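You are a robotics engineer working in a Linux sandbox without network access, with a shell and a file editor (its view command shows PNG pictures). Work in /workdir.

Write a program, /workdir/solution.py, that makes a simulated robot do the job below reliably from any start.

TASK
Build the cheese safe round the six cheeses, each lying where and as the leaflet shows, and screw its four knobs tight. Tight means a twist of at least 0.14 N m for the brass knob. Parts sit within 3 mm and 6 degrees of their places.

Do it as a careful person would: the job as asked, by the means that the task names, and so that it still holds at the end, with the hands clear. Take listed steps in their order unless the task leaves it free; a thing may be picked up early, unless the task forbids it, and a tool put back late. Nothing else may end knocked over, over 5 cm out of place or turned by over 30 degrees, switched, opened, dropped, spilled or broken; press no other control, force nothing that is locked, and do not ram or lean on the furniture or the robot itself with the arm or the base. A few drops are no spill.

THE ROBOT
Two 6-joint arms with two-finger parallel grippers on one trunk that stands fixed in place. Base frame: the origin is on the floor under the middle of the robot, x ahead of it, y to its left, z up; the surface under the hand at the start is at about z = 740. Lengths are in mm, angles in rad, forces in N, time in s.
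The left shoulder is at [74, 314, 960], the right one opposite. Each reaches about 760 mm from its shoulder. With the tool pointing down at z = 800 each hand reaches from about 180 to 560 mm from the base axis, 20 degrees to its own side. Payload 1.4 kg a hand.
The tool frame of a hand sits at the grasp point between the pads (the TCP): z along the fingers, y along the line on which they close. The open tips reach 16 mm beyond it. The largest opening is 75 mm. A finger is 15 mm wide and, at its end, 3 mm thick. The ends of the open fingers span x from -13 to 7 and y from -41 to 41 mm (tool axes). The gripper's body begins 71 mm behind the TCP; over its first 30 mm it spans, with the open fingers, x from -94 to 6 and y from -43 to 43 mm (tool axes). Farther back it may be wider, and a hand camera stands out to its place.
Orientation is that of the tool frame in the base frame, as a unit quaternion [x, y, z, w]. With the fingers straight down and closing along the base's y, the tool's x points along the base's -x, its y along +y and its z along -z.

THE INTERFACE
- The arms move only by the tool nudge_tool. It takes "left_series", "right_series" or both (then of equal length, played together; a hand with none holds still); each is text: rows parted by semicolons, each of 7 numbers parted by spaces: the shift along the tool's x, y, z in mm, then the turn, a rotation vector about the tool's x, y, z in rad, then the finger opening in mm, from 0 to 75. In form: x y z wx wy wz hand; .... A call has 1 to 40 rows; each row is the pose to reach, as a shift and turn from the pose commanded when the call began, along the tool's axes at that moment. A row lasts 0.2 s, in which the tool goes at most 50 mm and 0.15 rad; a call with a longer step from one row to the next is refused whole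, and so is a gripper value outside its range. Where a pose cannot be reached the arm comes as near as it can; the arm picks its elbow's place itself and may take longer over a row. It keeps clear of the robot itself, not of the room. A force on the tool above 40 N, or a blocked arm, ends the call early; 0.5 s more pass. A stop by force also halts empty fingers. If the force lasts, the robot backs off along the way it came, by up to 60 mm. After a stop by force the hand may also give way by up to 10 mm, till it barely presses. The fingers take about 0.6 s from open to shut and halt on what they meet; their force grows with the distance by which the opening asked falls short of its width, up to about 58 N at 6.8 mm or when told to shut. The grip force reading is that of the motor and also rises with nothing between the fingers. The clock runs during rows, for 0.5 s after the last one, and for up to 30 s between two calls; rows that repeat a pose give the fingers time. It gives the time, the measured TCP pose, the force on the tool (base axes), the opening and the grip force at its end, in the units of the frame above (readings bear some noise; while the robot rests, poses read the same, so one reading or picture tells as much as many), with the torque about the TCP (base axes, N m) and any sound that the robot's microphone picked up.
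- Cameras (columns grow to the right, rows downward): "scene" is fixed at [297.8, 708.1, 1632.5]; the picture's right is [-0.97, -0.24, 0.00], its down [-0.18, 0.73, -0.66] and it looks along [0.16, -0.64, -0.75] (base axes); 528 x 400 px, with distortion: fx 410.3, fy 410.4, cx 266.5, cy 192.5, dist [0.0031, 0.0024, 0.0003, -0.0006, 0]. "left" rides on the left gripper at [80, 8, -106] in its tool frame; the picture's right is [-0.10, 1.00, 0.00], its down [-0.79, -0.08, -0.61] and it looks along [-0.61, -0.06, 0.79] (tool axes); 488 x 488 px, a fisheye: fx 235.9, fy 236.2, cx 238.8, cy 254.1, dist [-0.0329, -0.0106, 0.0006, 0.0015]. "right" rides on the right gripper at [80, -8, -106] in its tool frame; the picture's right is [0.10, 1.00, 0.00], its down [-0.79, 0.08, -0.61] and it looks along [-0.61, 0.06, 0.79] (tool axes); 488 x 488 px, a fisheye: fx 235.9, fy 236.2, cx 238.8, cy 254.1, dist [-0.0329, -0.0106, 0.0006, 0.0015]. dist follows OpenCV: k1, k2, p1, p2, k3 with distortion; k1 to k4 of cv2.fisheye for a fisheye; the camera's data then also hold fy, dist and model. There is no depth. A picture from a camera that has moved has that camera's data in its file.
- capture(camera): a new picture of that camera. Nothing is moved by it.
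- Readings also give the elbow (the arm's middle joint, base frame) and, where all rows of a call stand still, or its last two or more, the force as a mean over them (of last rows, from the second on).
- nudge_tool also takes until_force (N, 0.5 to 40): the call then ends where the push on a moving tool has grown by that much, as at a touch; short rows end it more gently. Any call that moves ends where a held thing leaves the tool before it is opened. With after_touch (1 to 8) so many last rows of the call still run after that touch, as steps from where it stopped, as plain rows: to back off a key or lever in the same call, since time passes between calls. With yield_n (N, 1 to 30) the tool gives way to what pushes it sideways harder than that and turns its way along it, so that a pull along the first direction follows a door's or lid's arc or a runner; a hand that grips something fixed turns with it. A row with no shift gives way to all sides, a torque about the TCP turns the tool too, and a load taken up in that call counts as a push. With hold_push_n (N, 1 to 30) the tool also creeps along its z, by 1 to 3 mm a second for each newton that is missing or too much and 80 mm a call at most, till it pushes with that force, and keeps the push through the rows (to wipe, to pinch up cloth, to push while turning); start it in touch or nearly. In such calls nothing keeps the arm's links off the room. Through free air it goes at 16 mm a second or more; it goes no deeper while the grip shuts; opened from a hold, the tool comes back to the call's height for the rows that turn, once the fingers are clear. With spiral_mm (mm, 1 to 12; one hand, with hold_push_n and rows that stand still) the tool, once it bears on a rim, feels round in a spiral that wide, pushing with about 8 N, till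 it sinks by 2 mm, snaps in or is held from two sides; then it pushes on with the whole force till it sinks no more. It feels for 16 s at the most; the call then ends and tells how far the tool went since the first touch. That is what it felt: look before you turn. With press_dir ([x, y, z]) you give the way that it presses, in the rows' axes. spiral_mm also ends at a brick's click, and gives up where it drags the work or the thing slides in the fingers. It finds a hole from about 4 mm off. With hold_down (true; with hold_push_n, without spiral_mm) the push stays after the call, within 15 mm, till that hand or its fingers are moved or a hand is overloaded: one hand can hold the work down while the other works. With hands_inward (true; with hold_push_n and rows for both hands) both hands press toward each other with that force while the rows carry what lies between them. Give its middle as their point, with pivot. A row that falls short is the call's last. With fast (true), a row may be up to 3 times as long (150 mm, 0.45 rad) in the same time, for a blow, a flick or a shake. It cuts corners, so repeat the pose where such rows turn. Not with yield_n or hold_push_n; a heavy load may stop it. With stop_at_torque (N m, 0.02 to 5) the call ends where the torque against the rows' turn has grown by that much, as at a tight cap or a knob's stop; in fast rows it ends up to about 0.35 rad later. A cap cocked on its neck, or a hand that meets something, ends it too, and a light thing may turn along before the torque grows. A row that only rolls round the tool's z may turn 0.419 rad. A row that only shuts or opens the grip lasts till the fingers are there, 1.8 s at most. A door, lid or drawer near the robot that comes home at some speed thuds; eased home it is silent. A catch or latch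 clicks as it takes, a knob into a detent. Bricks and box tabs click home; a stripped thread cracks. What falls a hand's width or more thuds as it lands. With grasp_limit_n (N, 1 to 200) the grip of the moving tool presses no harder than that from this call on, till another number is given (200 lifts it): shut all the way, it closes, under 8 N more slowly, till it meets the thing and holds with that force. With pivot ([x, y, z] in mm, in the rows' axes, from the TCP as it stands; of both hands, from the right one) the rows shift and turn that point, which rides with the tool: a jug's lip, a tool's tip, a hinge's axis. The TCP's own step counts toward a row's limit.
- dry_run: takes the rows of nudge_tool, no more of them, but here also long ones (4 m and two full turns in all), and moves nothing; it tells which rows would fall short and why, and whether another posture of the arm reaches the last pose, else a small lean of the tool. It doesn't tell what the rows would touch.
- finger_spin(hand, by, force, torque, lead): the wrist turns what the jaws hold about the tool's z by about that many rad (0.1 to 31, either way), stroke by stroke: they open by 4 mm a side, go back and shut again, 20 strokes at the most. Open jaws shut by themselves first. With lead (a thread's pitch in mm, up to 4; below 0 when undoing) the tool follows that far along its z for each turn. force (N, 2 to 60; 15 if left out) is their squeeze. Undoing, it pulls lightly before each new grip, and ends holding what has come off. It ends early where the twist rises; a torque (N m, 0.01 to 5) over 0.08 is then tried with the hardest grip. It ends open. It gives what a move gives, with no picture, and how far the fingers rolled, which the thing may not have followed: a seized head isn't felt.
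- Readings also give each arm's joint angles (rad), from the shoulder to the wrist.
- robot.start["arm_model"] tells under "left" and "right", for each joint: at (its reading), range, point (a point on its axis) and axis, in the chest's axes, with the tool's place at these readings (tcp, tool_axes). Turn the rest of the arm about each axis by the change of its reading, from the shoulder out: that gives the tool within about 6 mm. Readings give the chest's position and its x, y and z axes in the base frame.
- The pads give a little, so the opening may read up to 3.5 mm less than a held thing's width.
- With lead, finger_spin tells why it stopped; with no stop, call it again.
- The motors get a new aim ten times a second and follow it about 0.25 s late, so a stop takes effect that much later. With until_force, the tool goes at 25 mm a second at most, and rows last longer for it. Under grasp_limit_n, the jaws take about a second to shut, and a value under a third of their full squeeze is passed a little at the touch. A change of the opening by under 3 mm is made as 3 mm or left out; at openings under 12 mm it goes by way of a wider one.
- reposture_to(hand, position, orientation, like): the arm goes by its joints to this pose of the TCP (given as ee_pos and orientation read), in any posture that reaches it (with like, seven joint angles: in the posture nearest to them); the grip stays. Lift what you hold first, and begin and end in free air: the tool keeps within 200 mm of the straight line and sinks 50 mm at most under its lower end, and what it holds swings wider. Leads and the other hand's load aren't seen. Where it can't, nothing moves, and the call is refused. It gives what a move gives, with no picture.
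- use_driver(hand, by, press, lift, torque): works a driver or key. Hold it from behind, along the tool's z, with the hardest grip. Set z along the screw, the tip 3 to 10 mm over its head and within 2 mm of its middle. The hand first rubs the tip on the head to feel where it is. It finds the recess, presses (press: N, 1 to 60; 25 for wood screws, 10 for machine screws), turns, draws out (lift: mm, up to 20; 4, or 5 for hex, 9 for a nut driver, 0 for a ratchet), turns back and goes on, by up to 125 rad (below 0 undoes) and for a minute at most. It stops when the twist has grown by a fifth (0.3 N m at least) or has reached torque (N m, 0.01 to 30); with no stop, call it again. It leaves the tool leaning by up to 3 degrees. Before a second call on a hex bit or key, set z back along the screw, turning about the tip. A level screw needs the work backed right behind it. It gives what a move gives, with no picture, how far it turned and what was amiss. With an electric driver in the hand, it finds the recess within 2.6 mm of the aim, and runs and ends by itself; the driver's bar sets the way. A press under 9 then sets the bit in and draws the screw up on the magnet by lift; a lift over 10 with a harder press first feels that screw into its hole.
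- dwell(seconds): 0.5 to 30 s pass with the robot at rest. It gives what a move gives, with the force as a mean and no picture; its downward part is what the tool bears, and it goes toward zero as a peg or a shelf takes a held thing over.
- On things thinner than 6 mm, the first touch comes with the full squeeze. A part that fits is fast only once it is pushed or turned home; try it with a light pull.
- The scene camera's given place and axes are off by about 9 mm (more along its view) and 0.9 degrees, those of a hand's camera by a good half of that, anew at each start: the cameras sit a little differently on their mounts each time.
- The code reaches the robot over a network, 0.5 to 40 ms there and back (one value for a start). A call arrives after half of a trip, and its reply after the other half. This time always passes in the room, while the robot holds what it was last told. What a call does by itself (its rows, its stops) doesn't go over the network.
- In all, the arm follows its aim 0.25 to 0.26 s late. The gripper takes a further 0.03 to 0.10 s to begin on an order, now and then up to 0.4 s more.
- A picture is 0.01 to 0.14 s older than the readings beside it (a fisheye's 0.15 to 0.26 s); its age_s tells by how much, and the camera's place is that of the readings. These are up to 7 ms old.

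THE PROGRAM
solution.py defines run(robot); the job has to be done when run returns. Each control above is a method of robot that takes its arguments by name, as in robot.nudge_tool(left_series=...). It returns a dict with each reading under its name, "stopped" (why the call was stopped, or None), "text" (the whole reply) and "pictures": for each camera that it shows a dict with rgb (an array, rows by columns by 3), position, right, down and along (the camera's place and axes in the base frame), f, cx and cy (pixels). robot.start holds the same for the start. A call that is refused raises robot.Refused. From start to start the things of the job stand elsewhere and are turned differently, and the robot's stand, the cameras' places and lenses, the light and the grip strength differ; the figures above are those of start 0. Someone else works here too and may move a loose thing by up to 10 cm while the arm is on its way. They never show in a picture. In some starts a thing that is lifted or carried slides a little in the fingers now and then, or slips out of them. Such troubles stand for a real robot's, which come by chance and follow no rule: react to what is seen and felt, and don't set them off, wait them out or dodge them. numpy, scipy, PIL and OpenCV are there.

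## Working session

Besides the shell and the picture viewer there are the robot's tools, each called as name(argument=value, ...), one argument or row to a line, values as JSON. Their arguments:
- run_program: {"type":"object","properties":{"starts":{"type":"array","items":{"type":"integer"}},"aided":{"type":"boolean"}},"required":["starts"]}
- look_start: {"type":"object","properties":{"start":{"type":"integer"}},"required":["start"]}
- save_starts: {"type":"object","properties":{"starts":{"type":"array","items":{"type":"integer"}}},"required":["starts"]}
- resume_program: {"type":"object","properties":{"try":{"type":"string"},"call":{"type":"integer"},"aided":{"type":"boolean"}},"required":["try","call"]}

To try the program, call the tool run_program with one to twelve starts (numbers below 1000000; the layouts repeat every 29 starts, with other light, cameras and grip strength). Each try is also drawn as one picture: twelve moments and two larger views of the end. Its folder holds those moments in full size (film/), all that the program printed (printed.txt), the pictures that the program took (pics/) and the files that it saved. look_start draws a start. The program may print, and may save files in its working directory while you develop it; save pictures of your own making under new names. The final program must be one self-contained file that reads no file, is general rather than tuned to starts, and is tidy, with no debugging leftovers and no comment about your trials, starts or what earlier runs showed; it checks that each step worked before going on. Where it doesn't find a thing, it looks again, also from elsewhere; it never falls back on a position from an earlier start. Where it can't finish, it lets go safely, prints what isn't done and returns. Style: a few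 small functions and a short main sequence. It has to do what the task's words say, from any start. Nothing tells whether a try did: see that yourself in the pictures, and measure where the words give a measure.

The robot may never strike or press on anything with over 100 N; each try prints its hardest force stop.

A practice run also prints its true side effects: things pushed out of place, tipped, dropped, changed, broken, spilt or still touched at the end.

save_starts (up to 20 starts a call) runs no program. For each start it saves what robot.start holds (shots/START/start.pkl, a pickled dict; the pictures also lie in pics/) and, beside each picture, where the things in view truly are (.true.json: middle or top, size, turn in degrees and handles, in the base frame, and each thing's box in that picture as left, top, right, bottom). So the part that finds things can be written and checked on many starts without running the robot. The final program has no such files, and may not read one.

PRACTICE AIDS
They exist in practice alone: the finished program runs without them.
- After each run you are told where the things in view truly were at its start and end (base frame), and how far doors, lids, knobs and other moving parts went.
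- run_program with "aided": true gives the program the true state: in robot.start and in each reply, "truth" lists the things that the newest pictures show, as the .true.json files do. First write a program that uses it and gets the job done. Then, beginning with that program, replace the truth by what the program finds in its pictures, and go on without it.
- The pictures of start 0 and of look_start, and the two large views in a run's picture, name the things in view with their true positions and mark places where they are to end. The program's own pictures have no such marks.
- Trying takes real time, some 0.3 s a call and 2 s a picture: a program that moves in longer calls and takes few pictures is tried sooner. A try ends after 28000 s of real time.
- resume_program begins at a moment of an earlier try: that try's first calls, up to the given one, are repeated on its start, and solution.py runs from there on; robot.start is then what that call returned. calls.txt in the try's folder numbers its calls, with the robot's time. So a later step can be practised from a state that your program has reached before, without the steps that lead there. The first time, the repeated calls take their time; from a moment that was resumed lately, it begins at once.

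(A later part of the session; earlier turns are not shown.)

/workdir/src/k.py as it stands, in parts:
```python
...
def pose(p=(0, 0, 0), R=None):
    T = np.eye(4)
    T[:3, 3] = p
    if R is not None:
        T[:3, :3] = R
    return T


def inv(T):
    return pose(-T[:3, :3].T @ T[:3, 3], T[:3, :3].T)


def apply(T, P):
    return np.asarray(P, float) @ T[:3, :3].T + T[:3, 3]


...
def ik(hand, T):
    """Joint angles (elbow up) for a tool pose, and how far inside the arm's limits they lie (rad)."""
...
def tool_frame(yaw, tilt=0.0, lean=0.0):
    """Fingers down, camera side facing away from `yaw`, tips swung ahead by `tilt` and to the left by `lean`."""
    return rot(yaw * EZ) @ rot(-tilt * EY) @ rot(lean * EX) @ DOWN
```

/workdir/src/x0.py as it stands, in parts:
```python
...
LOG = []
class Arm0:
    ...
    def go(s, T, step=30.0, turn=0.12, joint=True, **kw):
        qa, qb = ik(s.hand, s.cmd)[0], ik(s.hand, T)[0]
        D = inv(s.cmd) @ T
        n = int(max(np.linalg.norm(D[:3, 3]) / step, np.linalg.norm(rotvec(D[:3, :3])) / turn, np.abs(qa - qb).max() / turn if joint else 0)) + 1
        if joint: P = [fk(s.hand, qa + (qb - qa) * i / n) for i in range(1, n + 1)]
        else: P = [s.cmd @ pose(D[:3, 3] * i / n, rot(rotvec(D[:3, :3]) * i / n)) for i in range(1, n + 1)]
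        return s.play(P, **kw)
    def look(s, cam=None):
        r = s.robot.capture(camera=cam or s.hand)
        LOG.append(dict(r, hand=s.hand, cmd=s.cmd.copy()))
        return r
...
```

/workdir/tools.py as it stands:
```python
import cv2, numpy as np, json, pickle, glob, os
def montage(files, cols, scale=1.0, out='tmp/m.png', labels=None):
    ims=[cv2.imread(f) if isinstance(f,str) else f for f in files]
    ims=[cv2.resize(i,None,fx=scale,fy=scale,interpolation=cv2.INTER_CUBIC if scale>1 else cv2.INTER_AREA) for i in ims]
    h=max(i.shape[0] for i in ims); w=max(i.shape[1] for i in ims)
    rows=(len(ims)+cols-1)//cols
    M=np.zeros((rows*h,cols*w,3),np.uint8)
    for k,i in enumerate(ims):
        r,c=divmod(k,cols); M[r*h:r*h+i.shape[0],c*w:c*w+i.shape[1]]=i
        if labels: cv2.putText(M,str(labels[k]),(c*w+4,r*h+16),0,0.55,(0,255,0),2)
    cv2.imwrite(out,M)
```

run_program(
  starts=[2],
  aided=true,
)

```text
start 2: the program ran to its end; ended at 7 s after 9 calls; force stops 0; side effects: none; picture: runs/004_start2/film.png
truly, at the start (base frame, mm): marble base middle [487.0, -132.0, 752.0], turned -86.0 degrees; grooved post middle [359.0, 326.0, 820.0], turned 80.0 degrees; grooved post middle [351.0, 277.0, 820.0], turned 80.0 degrees; grooved post middle [342.0, 228.0, 820.0], turned 80.0 degrees; grooved post middle [333.0, 179.0, 820.0], turned 80.0 degrees; short gauze panel middle [456.0, 126.0, 800.0], turned -73.0 degrees; short gauze panel middle [492.0, 137.0, 800.0], turned -73.0 degrees; long gauze panel middle [529.0, 148.0, 800.0], turned -73.0 degrees; long gauze panel middle [565.0, 159.0, 800.0], turned -73.0 degrees; slatted shelf middle [302.0, -459.0, 768.0], turned -94.0 degrees; wooden roof middle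 [490.0, -430.0, 758.0], turned -88.0 degrees; round white cheese middle [309.0, 16.0, 757.0], turned -102.0 degrees; pyramid cheese middle [335.0, -152.0, 759.0], turned -4.0 degrees; round yellow cheese middle [291.0, -65.0, 753.0], turned 67.0 degrees; heart cheese middle [336.0, -297.0, 752.0], turned 168.0 degrees; log cheese middle [241.0, 391.0, 754.0], turned -128.0 degrees
truly, at the end (base frame, mm): marble base middle [487.0, -132.0, 752.0], turned -86.0 degrees; grooved post middle [359.0, 326.0, 820.0], turned 80.0 degrees; grooved post middle [351.0, 277.0, 820.0], turned 80.0 degrees; grooved post middle [342.0, 228.0, 820.0], turned 80.0 degrees; grooved post middle [333.0, 179.0, 820.0], turned 80.0 degrees; short gauze panel middle [456.0, 126.0, 800.0], turned -73.0 degrees; short gauze panel middle [492.0, 137.0, 800.0], turned -73.0 degrees; long gauze panel middle [529.0, 148.0, 800.0], turned -73.0 degrees; long gauze panel middle [565.0, 159.0, 800.0], turned -73.0 degrees; slatted shelf middle [302.0, -459.0, 768.0], turned -94.0 degrees; wooden roof middle [490.0, -430.0, 758.0], turned -88.0 degrees; round white cheese middle [309.0, 16.0, 757.0], turned -102.0 degrees; pyramid cheese middle [335.0, -152.0, 759.0], turned -4.0 degrees; round yellow cheese middle [291.0, -65.0, 753.0], turned 67.0 degrees; heart cheese middle [336.0, -297.0, 752.0], turned 168.0 degrees; log cheese middle [241.0, 391.0, 754.0], turned -128.0 degrees
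, -331.3, 981.7]
right_orientation: [0.001, 0.866, -0.001, 0.5]
right_wrist_force: [0.2, -0.6, 0.6]
right_moment: [-0.03, 0.06, 0.03]
right_width: 75.0
right_grip_force: 0.1
right_joint angles: [-0.082, 0.206, 0.0, 1.92, -0.03, 1.503, -0.042]
right_elbow: [133.9, -305.9, 1218.2]
right joints allow a turn about the tool's z of: [2.094, -1.92]
chest position: [-0.0, 0.1, 960.3]
chest axes: [[1.0, 0.0, 0.0], [0.0, 1.0, 0.0], [0.0, 0.0, 1.0]] [] 4.072617530822754
taken ['stopped', 'text', 'taken', 'truth', 'pictures'] 4.684228897094727
(array([ 0.        ,  0.36737828,  1.99828021, -0.44579631,  1.57079633,
       -0.        ]), np.float64(1.0557197933483962))
t: 5.5
left_ee_pos: [273.2, 444.7, 960.5]
left_orientation: [-0.002, 1.0, 0.004, -0.004]
left_wrist_force: [-1.6, 0.1, 0.2]
left_moment: [0.0, -0.03, 0.01]
left_width: 75.0
left_grip_force: 0.0
left_joint angles: [-0.508, 0.091, 0.0, 1.808, 1.243, 1.581, -0.504]
left_elbow: [99.0, 321.0, 1223.1]
right_ee_pos: [599.2, -299.8, 951.5]
right_orientation: [-0.003, 0.82, 0.001, 0.573]
right_wrist_force: [-0.2, 0.5, 1.1]
right_moment: [0.0, 0.02, 0.01]
right_width: 75.0
right_grip_force: 0.0
right_joint angles: [0.0, 0.361, 0.0, 1.998, -0.44, 1.567, -0.003]
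right_elbow: [173.0, -300.0, 1207.1]
right joints allow a turn about the tool's z of: [2.094, -2.094]
chest position: [-0.0, 0.1, 960.3]
chest axes: [[1.0, 0.0, 0.0], [0.0, 1.0, 0.0], [0.0, 0.0, 1.0]] [] 5.846365451812744
taken ['stopped', 'text', 'taken', 'truth', 'pictures'] 6.70268440246582
(array([-0.29229998,  0.42467311,  1.90949794, -0.40014701,  1.2965957 ,
       -0.10255936]), np.float64(1.1358529922507823))
t: 7.1
left_ee_pos: [273.2, 444.6, 960.5]
left_orientation: [-0.002, 1.0, 0.004, -0.004]
left_wrist_force: [-0.3, -0.5, 0.3]
left_moment: [0.0, -0.01, -0.02]
left_width: 75.0
left_grip_force: 0.0
left_joint angles: [-0.508, 0.093, 0.0, 1.808, 1.243, 1.581, -0.504]
left_elbow: [99.0, 321.0, 1223.1]
right_ee_pos: [599.3, -420.0, 951.3]
right_orientation: [0.002, 0.819, -0.001, 0.574]
right_wrist_force: [-0.9, -0.5, 0.3]
right_moment: [0.04, 0.0, -0.02]
right_width: 75.0
right_grip_force: 0.1
right_joint angles: [-0.291, 0.419, 0.0, 1.913, -0.4, 1.3, -0.101]
right_elbow: [181.9, -337.0, 1201.0]
right joints allow a turn about the tool's z of: [2.094, -1.92]
chest position: [-0.0, 0.1, 960.3]
chest axes: [[1.0, 0.0, 0.0], [0.0, 1.0, 0.0], [0.0, 0.0, 1.0]] [] 8.026003360748291
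taken ['stopped', 'text', 'taken', 'truth', 'pictures'] 8.71716856956482
```

```bash
cd /workdir; ls -R runs/004_start2 | head -60; cat runs/004_start2/calls.txt | cut -c1-300; head -c 600 runs/004_start2/printed.txt; python3 -c "
from tools import *
f=sorted(glob.glob('runs/004_start2/pics/*_right.png'))[-4:]
montage([cv2.imread(x)[::-1,::-1] for x in f],2,1.7,'tmp/a.png')"
```

```text
runs/004_start2:
calls.txt
film
film.png
log.pkl
pics
printed.txt
solution.py

runs/004_start2/film:
00_0s.png
01_0s.png
02_6s.png
03_6s.png
04_6s.png
05_6s.png
06_7s.png
07_7s.png
08_7s.png
09_7s.png
10_7s.png
11_7s.png

runs/004_start2/pics:
000_left.json
000_left.png
000_right.json
000_right.png
000_scene.json
000_scene.png
002_right.json
002_right.png
004_right.json
004_right.png
007_right.json
007_right.png
009_right.json
009_right.png
010_scene.json
010_scene.png
1 2.4 s nudge_tool
2 2.4 s capture
3 4.1 s nudge_tool
4 4.2 s capture
5 5.5 s nudge_tool
6 5.5 s capture
7 7.1 s nudge_tool
8 7.1 s capture
9 7.1 s capture
dict_keys(['stopped', 'text', 't', 'left_ee_pos', 'left_orientation', 'left_wrist_force', 'left_moment', 'left_width', 'left_grip_force', 'left_joint angles', 'left_elbow', 'right_ee_pos', 'right_orientation', 'right_wrist_force', 'right_moment', 'right_width', 'right_grip_force', 'right_joint angles', 'right_elbow', 'chest position', 'chest axes', 'truth', 'pictures', 'arm_model'])
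[{'name': 'marble base', 'centre': [487.0, -132.0, 752.0], 'size': [240.0, 190.0, 24.0], 'yaw': -86.0, 'tilt': 0, 'foot_top_z': [740.0, 764.0]}, {'name': 'grooved post', 'centre': [359.0, 326.0, 820.0], 'size': [26
```

View /workdir/tmp/a.png

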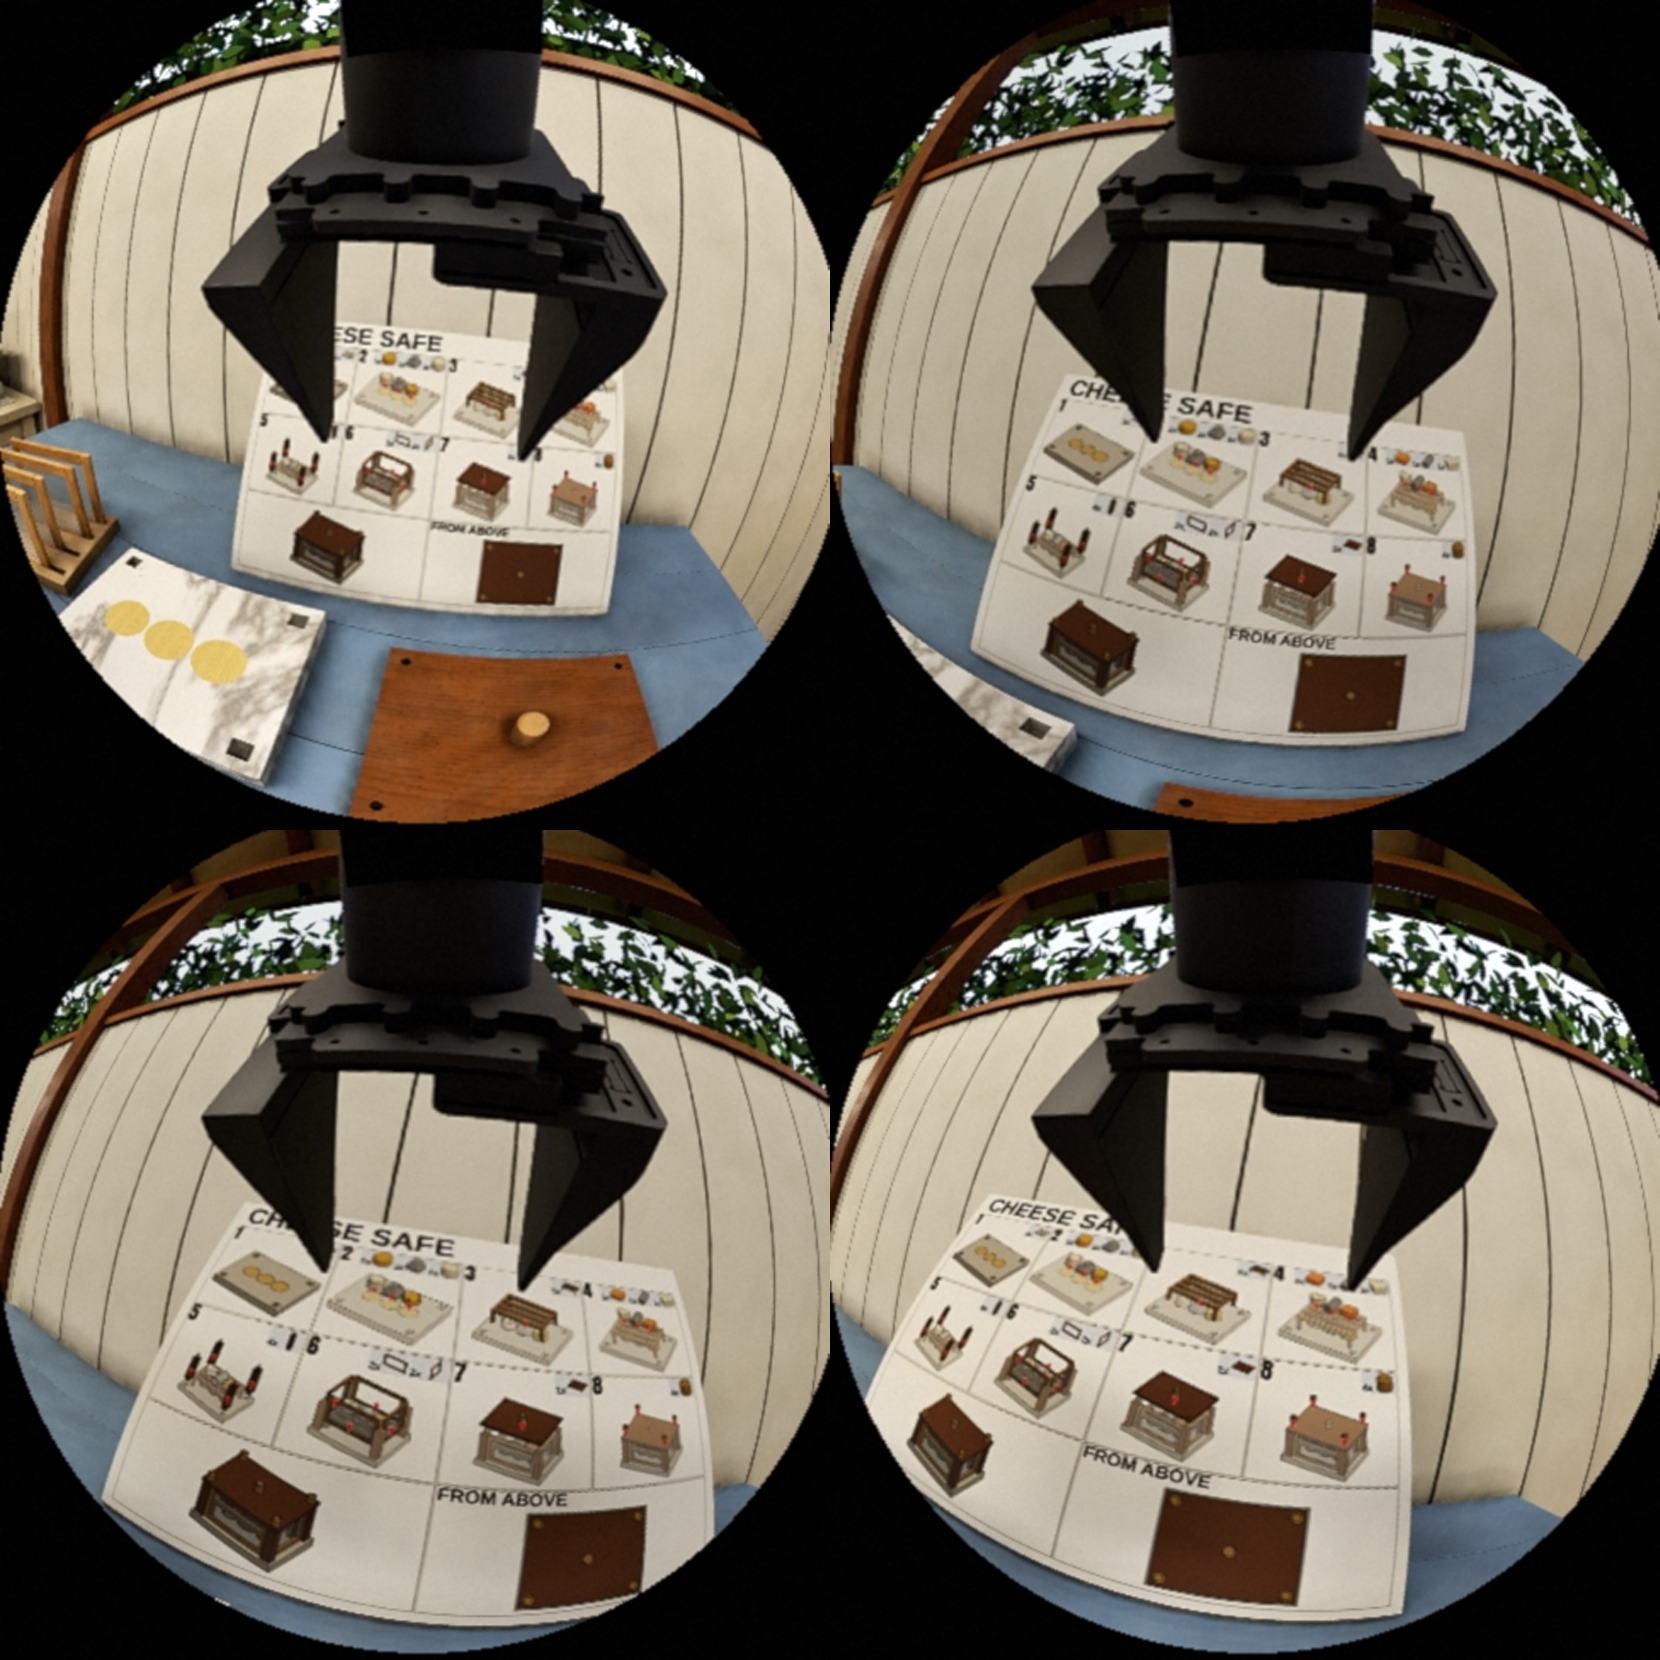

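View /workdir/runs/004_start2/film.png

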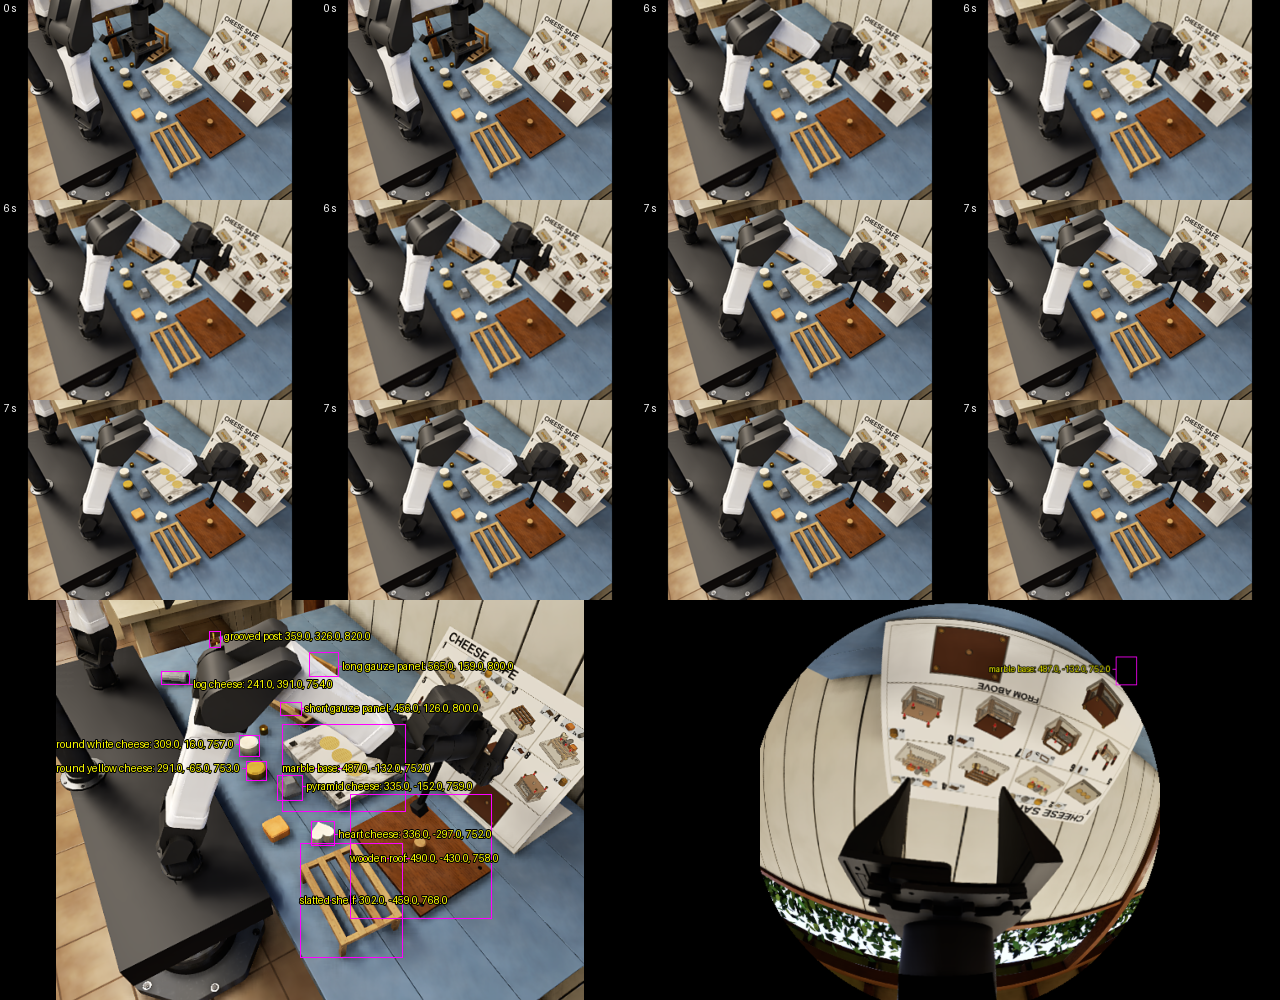

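```bash
cd /workdir; cat > src/cam0.py <<'E'
def cam_pose(pic):
    return pose(pic["position"], np.column_stack([pic["right"], pic["down"], pic["along"]]))
def project(pic, C, P):
    X = apply(inv(C), P); k = pic["dist"]
    if pic["model"] == "fisheye":
        r = np.hypot(X[..., 0], X[..., 1]) + 1e-9; t = np.arctan2(r, X[..., 2]); t2 = t * t
        s = t * (1 + t2 * (k[0] + t2 * (k[1] + t2 * (k[2] + t2 * k[3])))) / r
        x, y = X[..., 0] * s, X[..., 1] * s
    else:
        x, y = X[..., 0] / X[..., 2], X[..., 1] / X[..., 2]; r2 = x * x + y * y
        s = 1 + r2 * (k[0] + r2 * (k[1] + r2 * k[4]))
        x, y = x * s + 2 * k[2] * x * y + k[3] * (r2 + 2 * x * x), y * s + k[2] * (r2 + 2 * y * y) + 2 * k[3] * x * y
    return np.stack([pic["f"] * x + pic["cx"], pic["fy"] * y + pic["cy"]], -1)
def rays(pic, uv):
    uv = np.asarray(uv, float); x = (uv[..., 0] - pic["cx"]) / pic["f"]; y = (uv[..., 1] - pic["cy"]) / pic["fy"]; k = pic["dist"]
    if pic["model"] == "fisheye":
        d = np.hypot(x, y) + 1e-9; t = d.copy()
        for _ in range(8):
            t2 = t * t; t = d / (1 + t2 * (k[0] + t2 * (k[1] + t2 * (k[2] + t2 * k[3]))))
        return np.stack([x / d * np.sin(t), y / d * np.sin(t), np.cos(t)], -1)
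    r2 = x*x+y*y; s = 1 + r2*(k[0]+r2*k[1])
    v = np.stack([x/s, y/s, np.ones_like(x)], -1)
    return v / np.linalg.norm(v, axis=-1, keepdims=True)
def on_plane(pic, C, uv, z):
    d = rays(pic, uv) @ C[:3, :3].T
    return C[:3, 3] + d * ((z - C[2, 3]) / d[..., 2])[..., None]
E
cat > dev0.py <<'E'
from tools import *
for f in ('k','cam0'): exec(open('/workdir/src/%s.py'%f).read())
np.set_printoptions(precision=2,suppress=True,linewidth=170)
def start(s): return pickle.load(open('/workdir/shots/%d/start.pkl'%s,'rb'))
E
python3 -c "
from dev0 import *
p=start(2)['pictures']['scene'];C=cam_pose(p)
a,b=on_plane(p,C,[(331,137),(477,254)],742);print(a,b,np.linalg.norm(a-b))
u=(b-a)/np.linalg.norm(b-a); d=C[:3,:3]@rays(p,(396,27)); t=(a-C[:3,3])@u/(d@u); c=C[:3,3]+t*d; print(c,np.linalg.norm(c-a))
"
```

```text
[639.1  -95.06 742.  ] [ 698.54 -544.73  742.  ] 453.57781551485664
[804.99 -73.13 996.06] 304.21495743471024
```

```bash
cd /workdir; cat > src/e1.py <<'E'
def run(robot):
    A = Arm0(robot, "right")
    a,b,c=np.array([639,-95,742.]),np.array([698.5,-545,742.]),np.array([805,-73,996.])
    n=np.cross(b-a,c-a); n/=np.linalg.norm(n)
    A.go(pose((560,-300,980),tool_frame(0,np.radians(70))))
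    for (u,v,tilt) in [(.375,.93,85),(.375,.88,75),(.625,.93,85),(.875,.93,85),(.875,.88,75),(.82,.9,80),(.875,.63,70),(.625,.63,70),(.375,.63,70),(.125,.63,70),(.125,.93,80)]:
        R=tool_frame(np.radians(7),np.radians(tilt))
        p=a+u*(b-a)+v*(c-a)+n*22-16*R[:,2]
        T=pose(p,R)
        print(p.round(),ik("right",T)[1])
        r=A.go(T,joint=False,until_force=25)
        A.look()
    pickle.dump(LOG,open("log.pkl","wb"))
E
cat src/k.py src/x0.py src/e1.py > solution.py
```

```text
(no output)
```

run_program(
  starts=[2],
)

```text
start 2: the program ran to its end; ended at 48 s after 23 calls; force stops 0; side effects: none; picture: runs/005_start2/film.png
truly, at the start (base frame, mm): marble base middle [487.0, -132.0, 752.0], turned -86.0 degrees; grooved post middle [359.0, 326.0, 820.0], turned 80.0 degrees; grooved post middle [351.0, 277.0, 820.0], turned 80.0 degrees; grooved post middle [342.0, 228.0, 820.0], turned 80.0 degrees; grooved post middle [333.0, 179.0, 820.0], turned 80.0 degrees; short gauze panel middle [456.0, 126.0, 800.0], turned -73.0 degrees; short gauze panel middle [492.0, 137.0, 800.0], turned -73.0 degrees; long gauze panel middle [529.0, 148.0, 800.0], turned -73.0 degrees; long gauze panel middle [565.0, 159.0, 800.0], turned -73.0 degrees; slatted shelf middle [302.0, -459.0, 768.0], turned -94.0 degrees; wooden roof middle [490.0, -430.0, 758.0], turned -88.0 degrees; round white cheese middle [309.0, 16.0, 757.0], turned -102.0 degrees; pyramid cheese middle [335.0, -152.0, 759.0], turned -4.0 degrees; round yellow cheese middle [291.0, -65.0, 753.0], turned 67.0 degrees; heart cheese middle [336.0, -297.0, 752.0], turned 168.0 degrees; log cheese middle [241.0, 391.0, 754.0], turned -128.0 degrees
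truly, at the end (base frame, mm): marble base middle [487.0, -132.0, 752.0], turned -86.0 degrees; grooved post middle [359.0, 326.0, 820.0], turned 80.0 degrees; grooved post middle [351.0, 277.0, 820.0], turned 80.0 degrees; grooved post middle [342.0, 228.0, 820.0], turned 80.0 degrees; grooved post middle [333.0, 179.0, 820.0], turned 80.0 degrees; short gauze panel middle [456.0, 126.0, 800.0], turned -73.0 degrees; short gauze panel middle [492.0, 137.0, 800.0], turned -73.0 degrees; long gauze panel middle [529.0, 148.0, 800.0], turned -73.0 degrees; long gauze panel middle [565.0, 159.0, 800.0], turned -73.0 degrees; slatted shelf middle [302.0, -459.0, 768.0], turned -94.0 degrees; wooden roof middle [490.0, -430.0, 758.0], turned -88.0 degrees; round white cheese middle [309.0, 16.0, 757.0], turned -102.0 degrees; pyramid cheese middle [335.0, -152.0, 759.0], turned -4.0 degrees; round yellow cheese middle [291.0, -65.0, 753.0], turned 67.0 degrees; heart cheese middle [336.0, -297.0, 752.0], turned 168.0 degrees; log cheese middle [241.0, 391.0, 754.0], turned -128.0 degrees
[ 782. -248.  992.] 0.3812927419889553
[ 774. -249.  982.] 0.24479535470699487
[ 797. -360.  992.] 0.19017523468343484
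[ 811. -473.  992.] -0.20288970407624218
[ 804. -474.  982.] -0.33571749535327855
[ 803. -449.  985.] -0.14707541861993037
[ 763. -479.  920.] 0.019942767288672485
[ 748. -367.  920.] 0.44077842851810545
[ 733. -254.  920.] 0.6466817423580352
[ 718. -142.  920.] 0.6137153925858729
[ 767. -135.  993.] 0.23736377262750238
```

```bash
cd /workdir; cat >> dev0.py <<'E'
def pinhole(pic, uv, fov=40, n=700, up=(0,1,0), img=None):
    z=rays(pic,uv); y=-np.array(up,float); x=np.cross(y,z); x/=np.linalg.norm(x); y=np.cross(z,x)
    g=np.linspace(-1,1,n)*np.tan(np.radians(fov/2)); X,Y=np.meshgrid(g,g)
    D=z+X[...,None]*x+Y[...,None]*y
    m=project(pic,np.eye(4),D).astype(np.float32)
    return cv2.remap(pic['rgb'][...,::-1] if img is None else img,m[...,0],m[...,1],cv2.INTER_CUBIC)
def log(run): return pickle.load(open(glob.glob('/workdir/runs/%03d*/log.pkl'%run)[0],'rb'))
def pics(L,cam=None): return [p for r in L for c,p in r.get('pictures',{}).items() if cam in (None,c)]
E
python3 -c "
from dev0 import *
P=pics(log(5))
montage([p['rgb'][::-1,::-1,::-1][200:] for p in P],3,1.1,'tmp/a.png',range(len(P)))"
```

```text
(no output)
```

View /workdir/tmp/a.png

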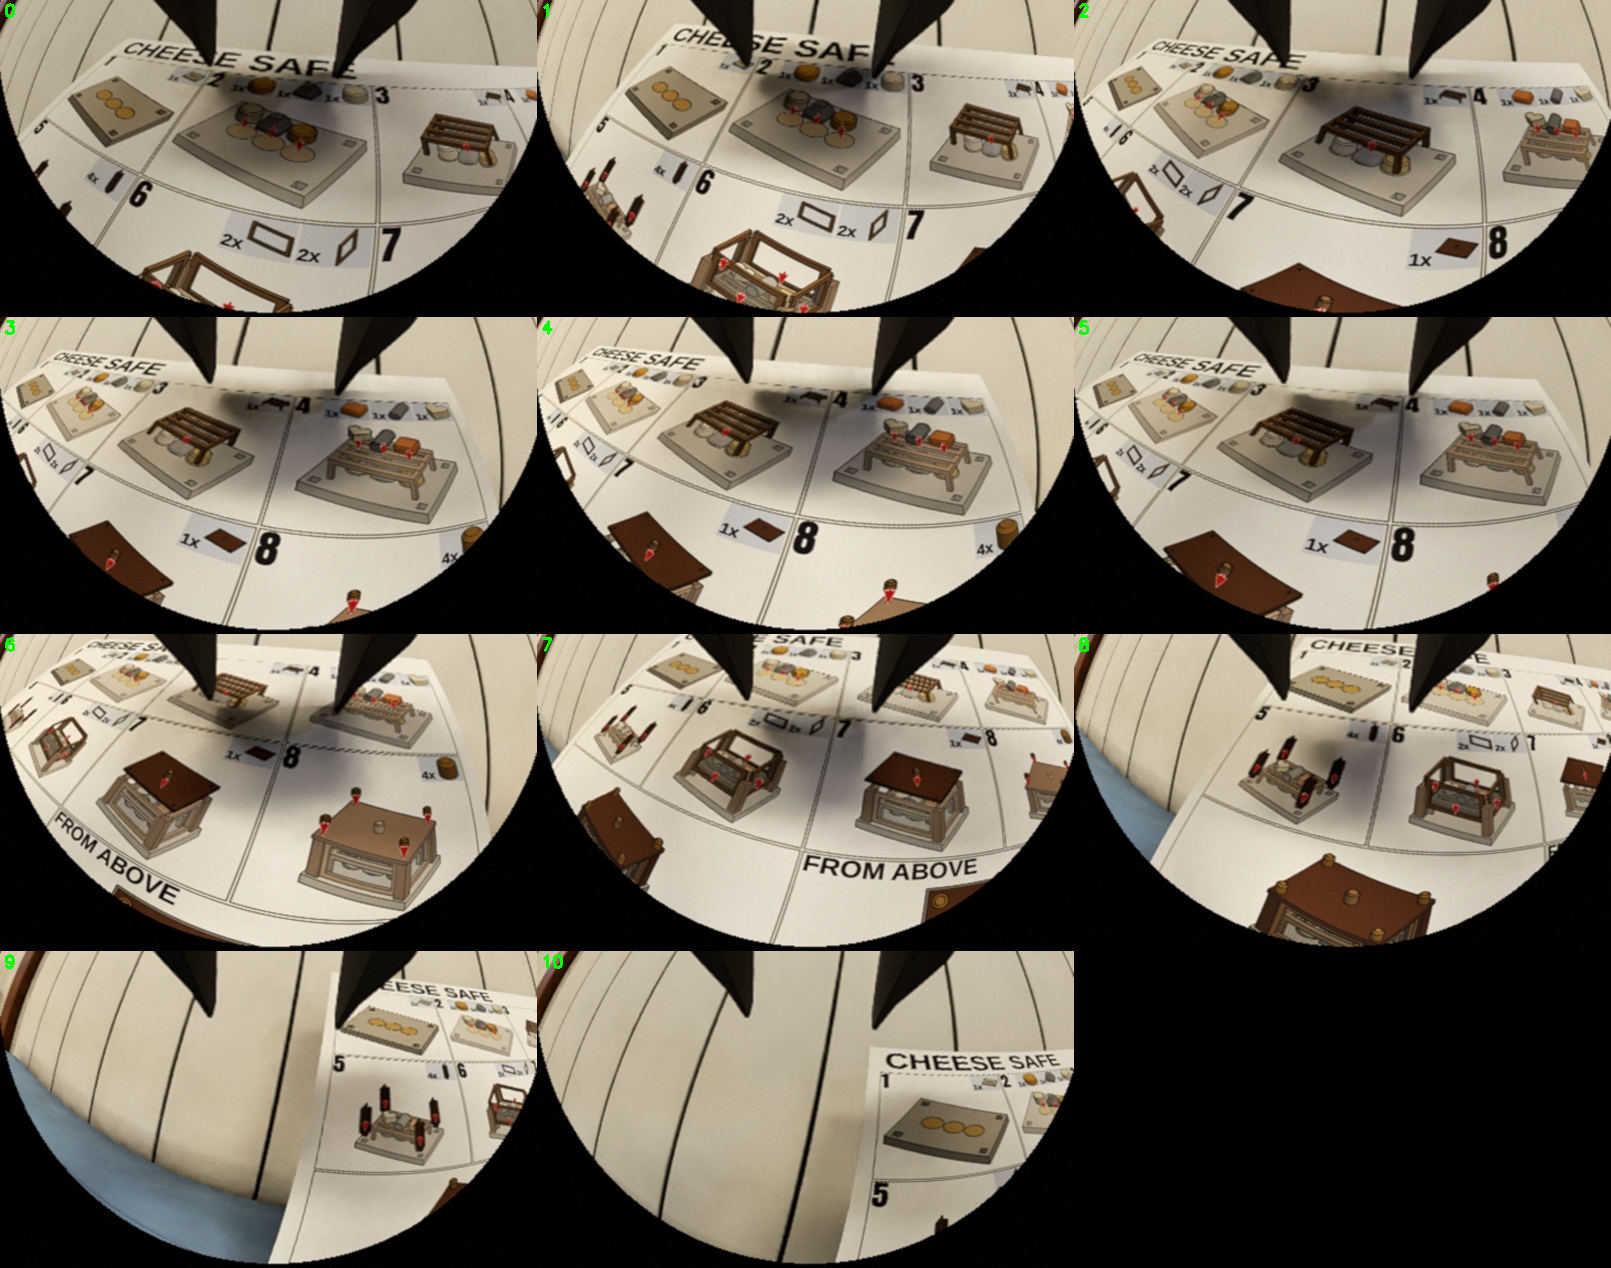

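```bash
cd /workdir; python3 -c "
from dev0 import *
L=log(5);P=pics(L)
def uv(x,y): return (487-x/1.1,487-(y/1.1+200))
def rect(p,c,fov):
    C=cam_pose(p); a,b,cc=np.array([639,-95,742.]),np.array([698.5,-545,742.]),np.array([805,-73,996.])
    ex=(b-a)/np.linalg.norm(b-a); ey=(cc-a)/np.linalg.norm(cc-a); n=np.cross(ex,ey)
    d=C[:3,:3]@rays(p,c); o=C[:3,3]+d*((a-C[:3,3])@n/(d@n))
    g=np.linspace(-1,1,800)*fov; X,Y=np.meshgrid(g,g)
    m=project(p,C,o+X[...,None]*ex-Y[...,None]*ey).astype(np.float32)
    im=cv2.remap(p['rgb'][...,::-1],m[...,0],m[...,1],cv2.INTER_LANCZOS4)
    return (255*(im/255.)**0.75).astype(np.uint8)
montage([rect(P[4],uv(915-537,445-317),55),rect(P[3],uv(380,445-317),55),rect(P[1],uv(815-537,118),55),rect(P[2],uv(1370-1074,140),55)],2,1,'tmp/a.png')
for r in L:
    if 'right_ee_pos' in r: print(r['right_ee_pos'],r['cmd'][:3,3],r['stopped'],[l for l in r['text'].split('\n') if ':' not in l[:22] and 'joints allow' not in l])
"
```

```text
[559.9, -299.6, 980.7] [ 560. -300.  980.] None []
[781.0, -249.0, 994.2] [ 781.66 -247.64  991.72] None []
[773.6, -248.3, 984.8] [ 773.84 -248.68  981.77] None []
[796.1, -356.9, 994.7] [ 796.54 -360.14  991.72] None []
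[803.7, -424.1, 988.9] [ 811.41 -472.64  991.72] None ['right hand out of reach, approached as far as the arm can: row 3 (row 3: the arm is stretched; short by 20.0 mm and 0.0 rad)']
[803.5, -424.7, 995.5] [ 803.59 -473.68  981.77] None ['right hand out of reach, approached as far as the arm can: row 1 (row 1: the arm is stretched; short by 4.0 mm and 0.07 rad)']
[800.8, -399.7, 992.6] [ 803.34 -448.53  985.49] None []
[775.6, -426.7, 939.5] [ 762.51 -479.13  919.6 ] None []
[755.0, -316.9, 920.1] [ 747.64 -366.63  919.6 ] None []
[741.1, -204.5, 919.4] [ 732.76 -254.13  919.6 ] None []
[726.6, -91.6, 922.9] [ 717.89 -141.63  919.6 ] None []
[762.5, -86.8, 1002.5] [ 766.97 -135.12  993.11] None []
```

View /workdir/tmp/a.png

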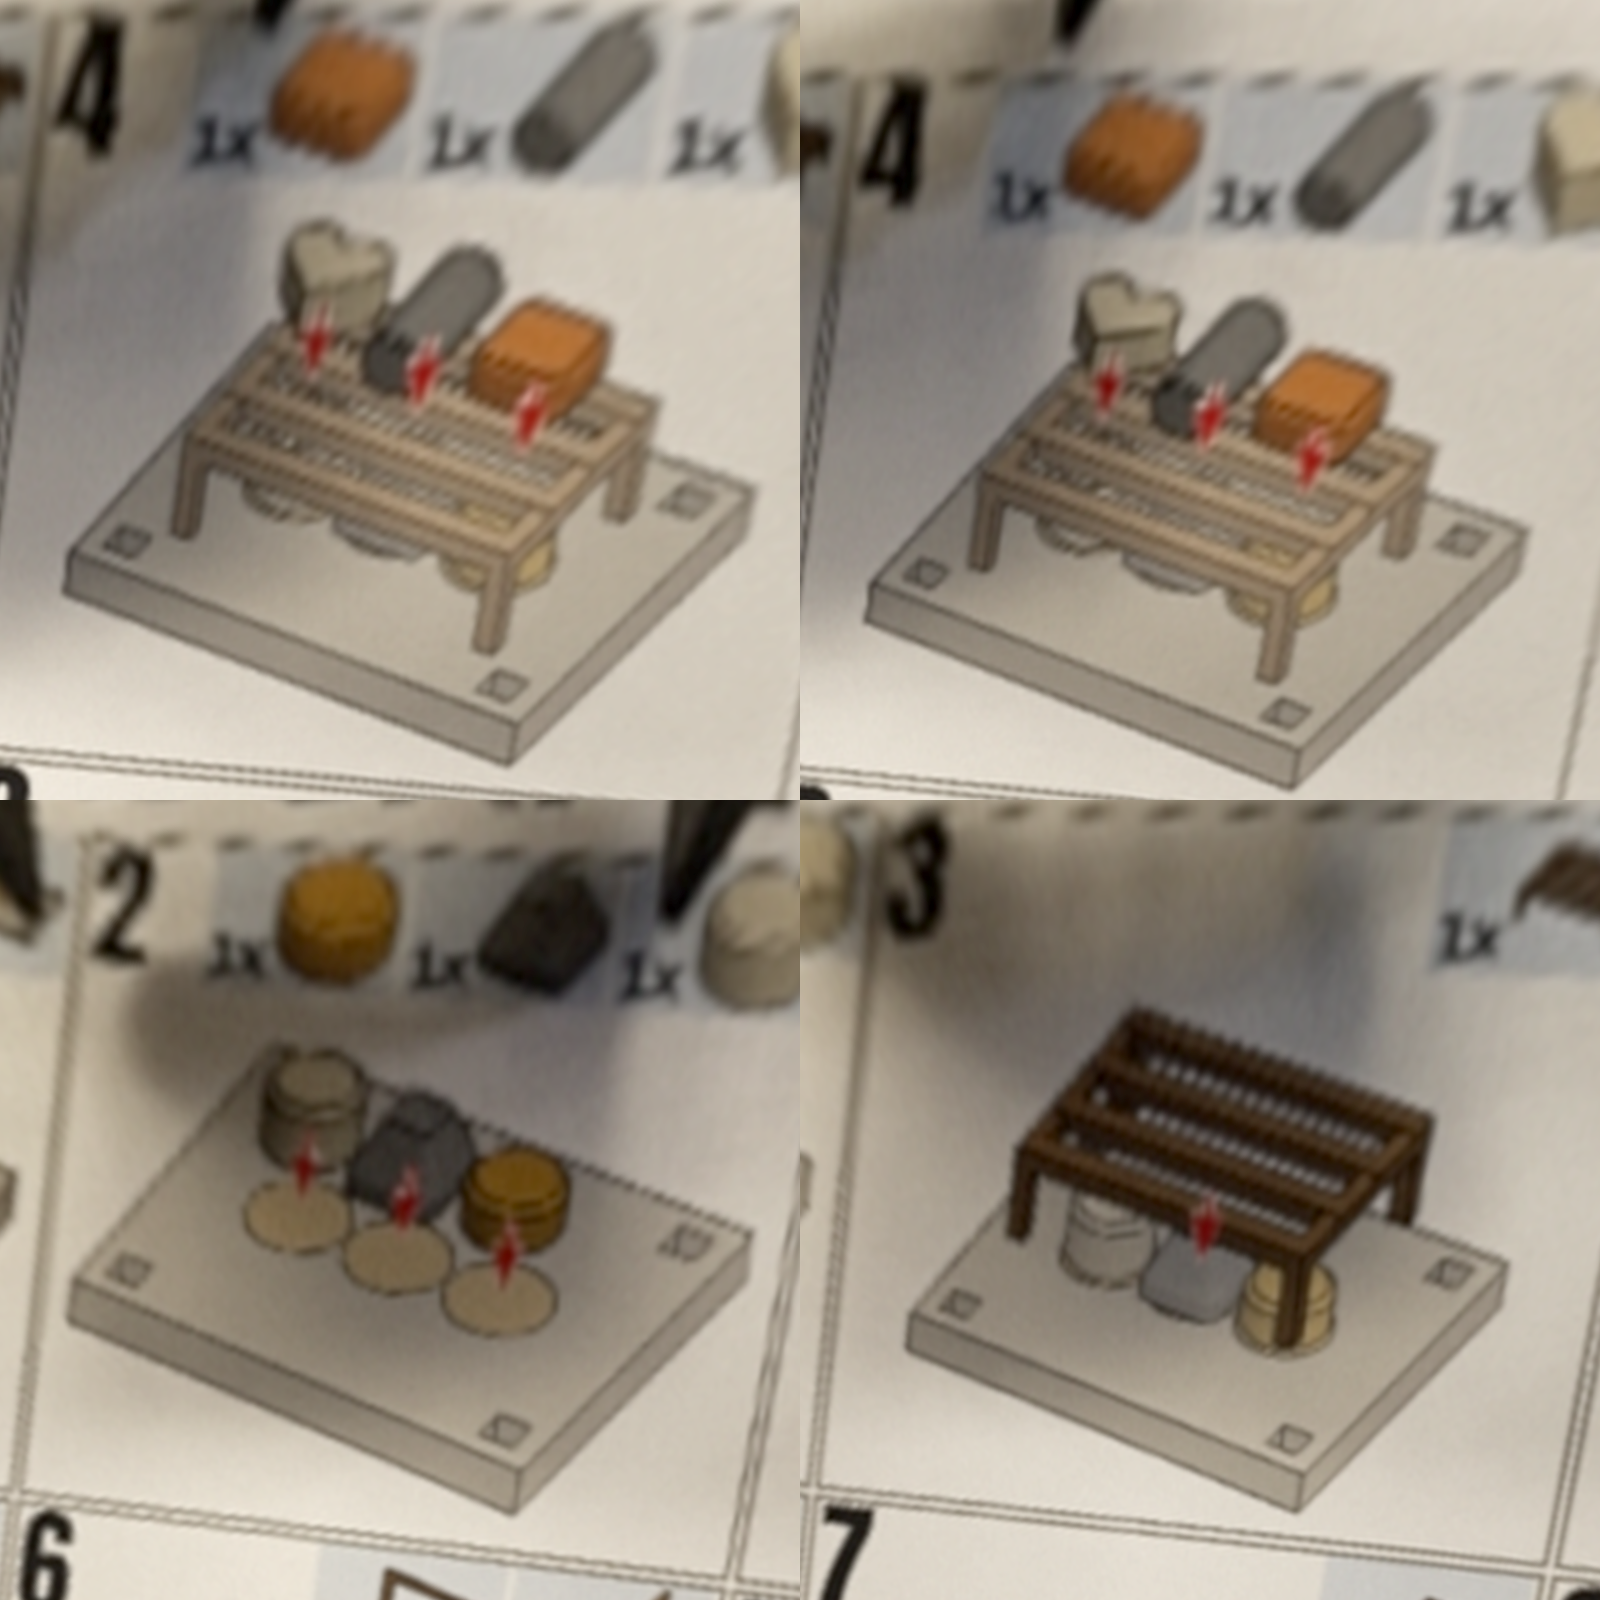

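```bash
cd /workdir; cat > src/e1.py <<'E'
def run(robot):
    A = Arm0(robot, "right"); B = Arm0(robot, "left")
    def visit(H, views):
        for (p,yaw,tilt) in views:
            T=pose(p,tool_frame(np.radians(yaw),np.radians(tilt)))
            m=ik(H.hand,T)[1]
            if m<0.02: print("skip",p,yaw,tilt,m); continue
            H.go(T); H.look()
    visit(A,[((330,-330,950),0,0)])
    visit(B,[((280,200,960),0,0),((310,206,925),0,0),((320,160,920),0,0),((340,260,920),0,0),((350,206,925),0,15),((330,206,930),60,0),((330,206,930),-60,0),((330,206,930),-110,0),((330,206,930),110,0),
      ((430,210,930),0,0),((480,210,900),0,0),((520,210,890),0,15),((480,250,890),-80,0),((480,300,890),-90,10),((480,160,900),-60,10),((480,200,950),0,10),((250,330,950),0,10),((230,400,850),0,0),((215,290,790),0,0),((230,290,950),0,0),((300,420,960),0,0)])
    visit(A,[((420,-150,950),20,15),((500,-66,900),20,30),((520,-66,830),20,25),((480,-170,785),0,5),((470,-170,800),30,10),((450,-100,850),10,10),((480,-300,850),0,10),((470,-409,850),0,0),((430,-330,790),0,0),((300,-480,900),0,0),((280,-498,830),0,0),((260,-300,900),0,0),((310,-180,820),20,0),((300,-60,830),30,0),((300,-200,950),30,0)])
    pickle.dump(LOG,open("log.pkl","wb"))
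    print(LOG[-1]["truth"])
    # push test on the base's right side
    A.width=0.0
    A.go(pose((520,-230,860),tool_frame(0,np.radians(15))))
    A.go(pose((520,-230,768),tool_frame(0,np.radians(15))),joint=False,step=10)
    for k in range(12):
        r=A.go(pose((520,-195+5*k,768),tool_frame(0,np.radians(15))),joint=False,step=5)
        print(r["right_ee_pos"],A.cmd[:3,3],r["right_wrist_force"],r["stopped"])
        if r["stopped"]: break
    A.look()
    A.go(pose((520,-230,860),tool_frame(0,np.radians(15))))
    pickle.dump(LOG,open("log.pkl","wb"))
E
cat src/k.py src/x0.py src/e1.py > solution.py
```

```text
(no output)
```

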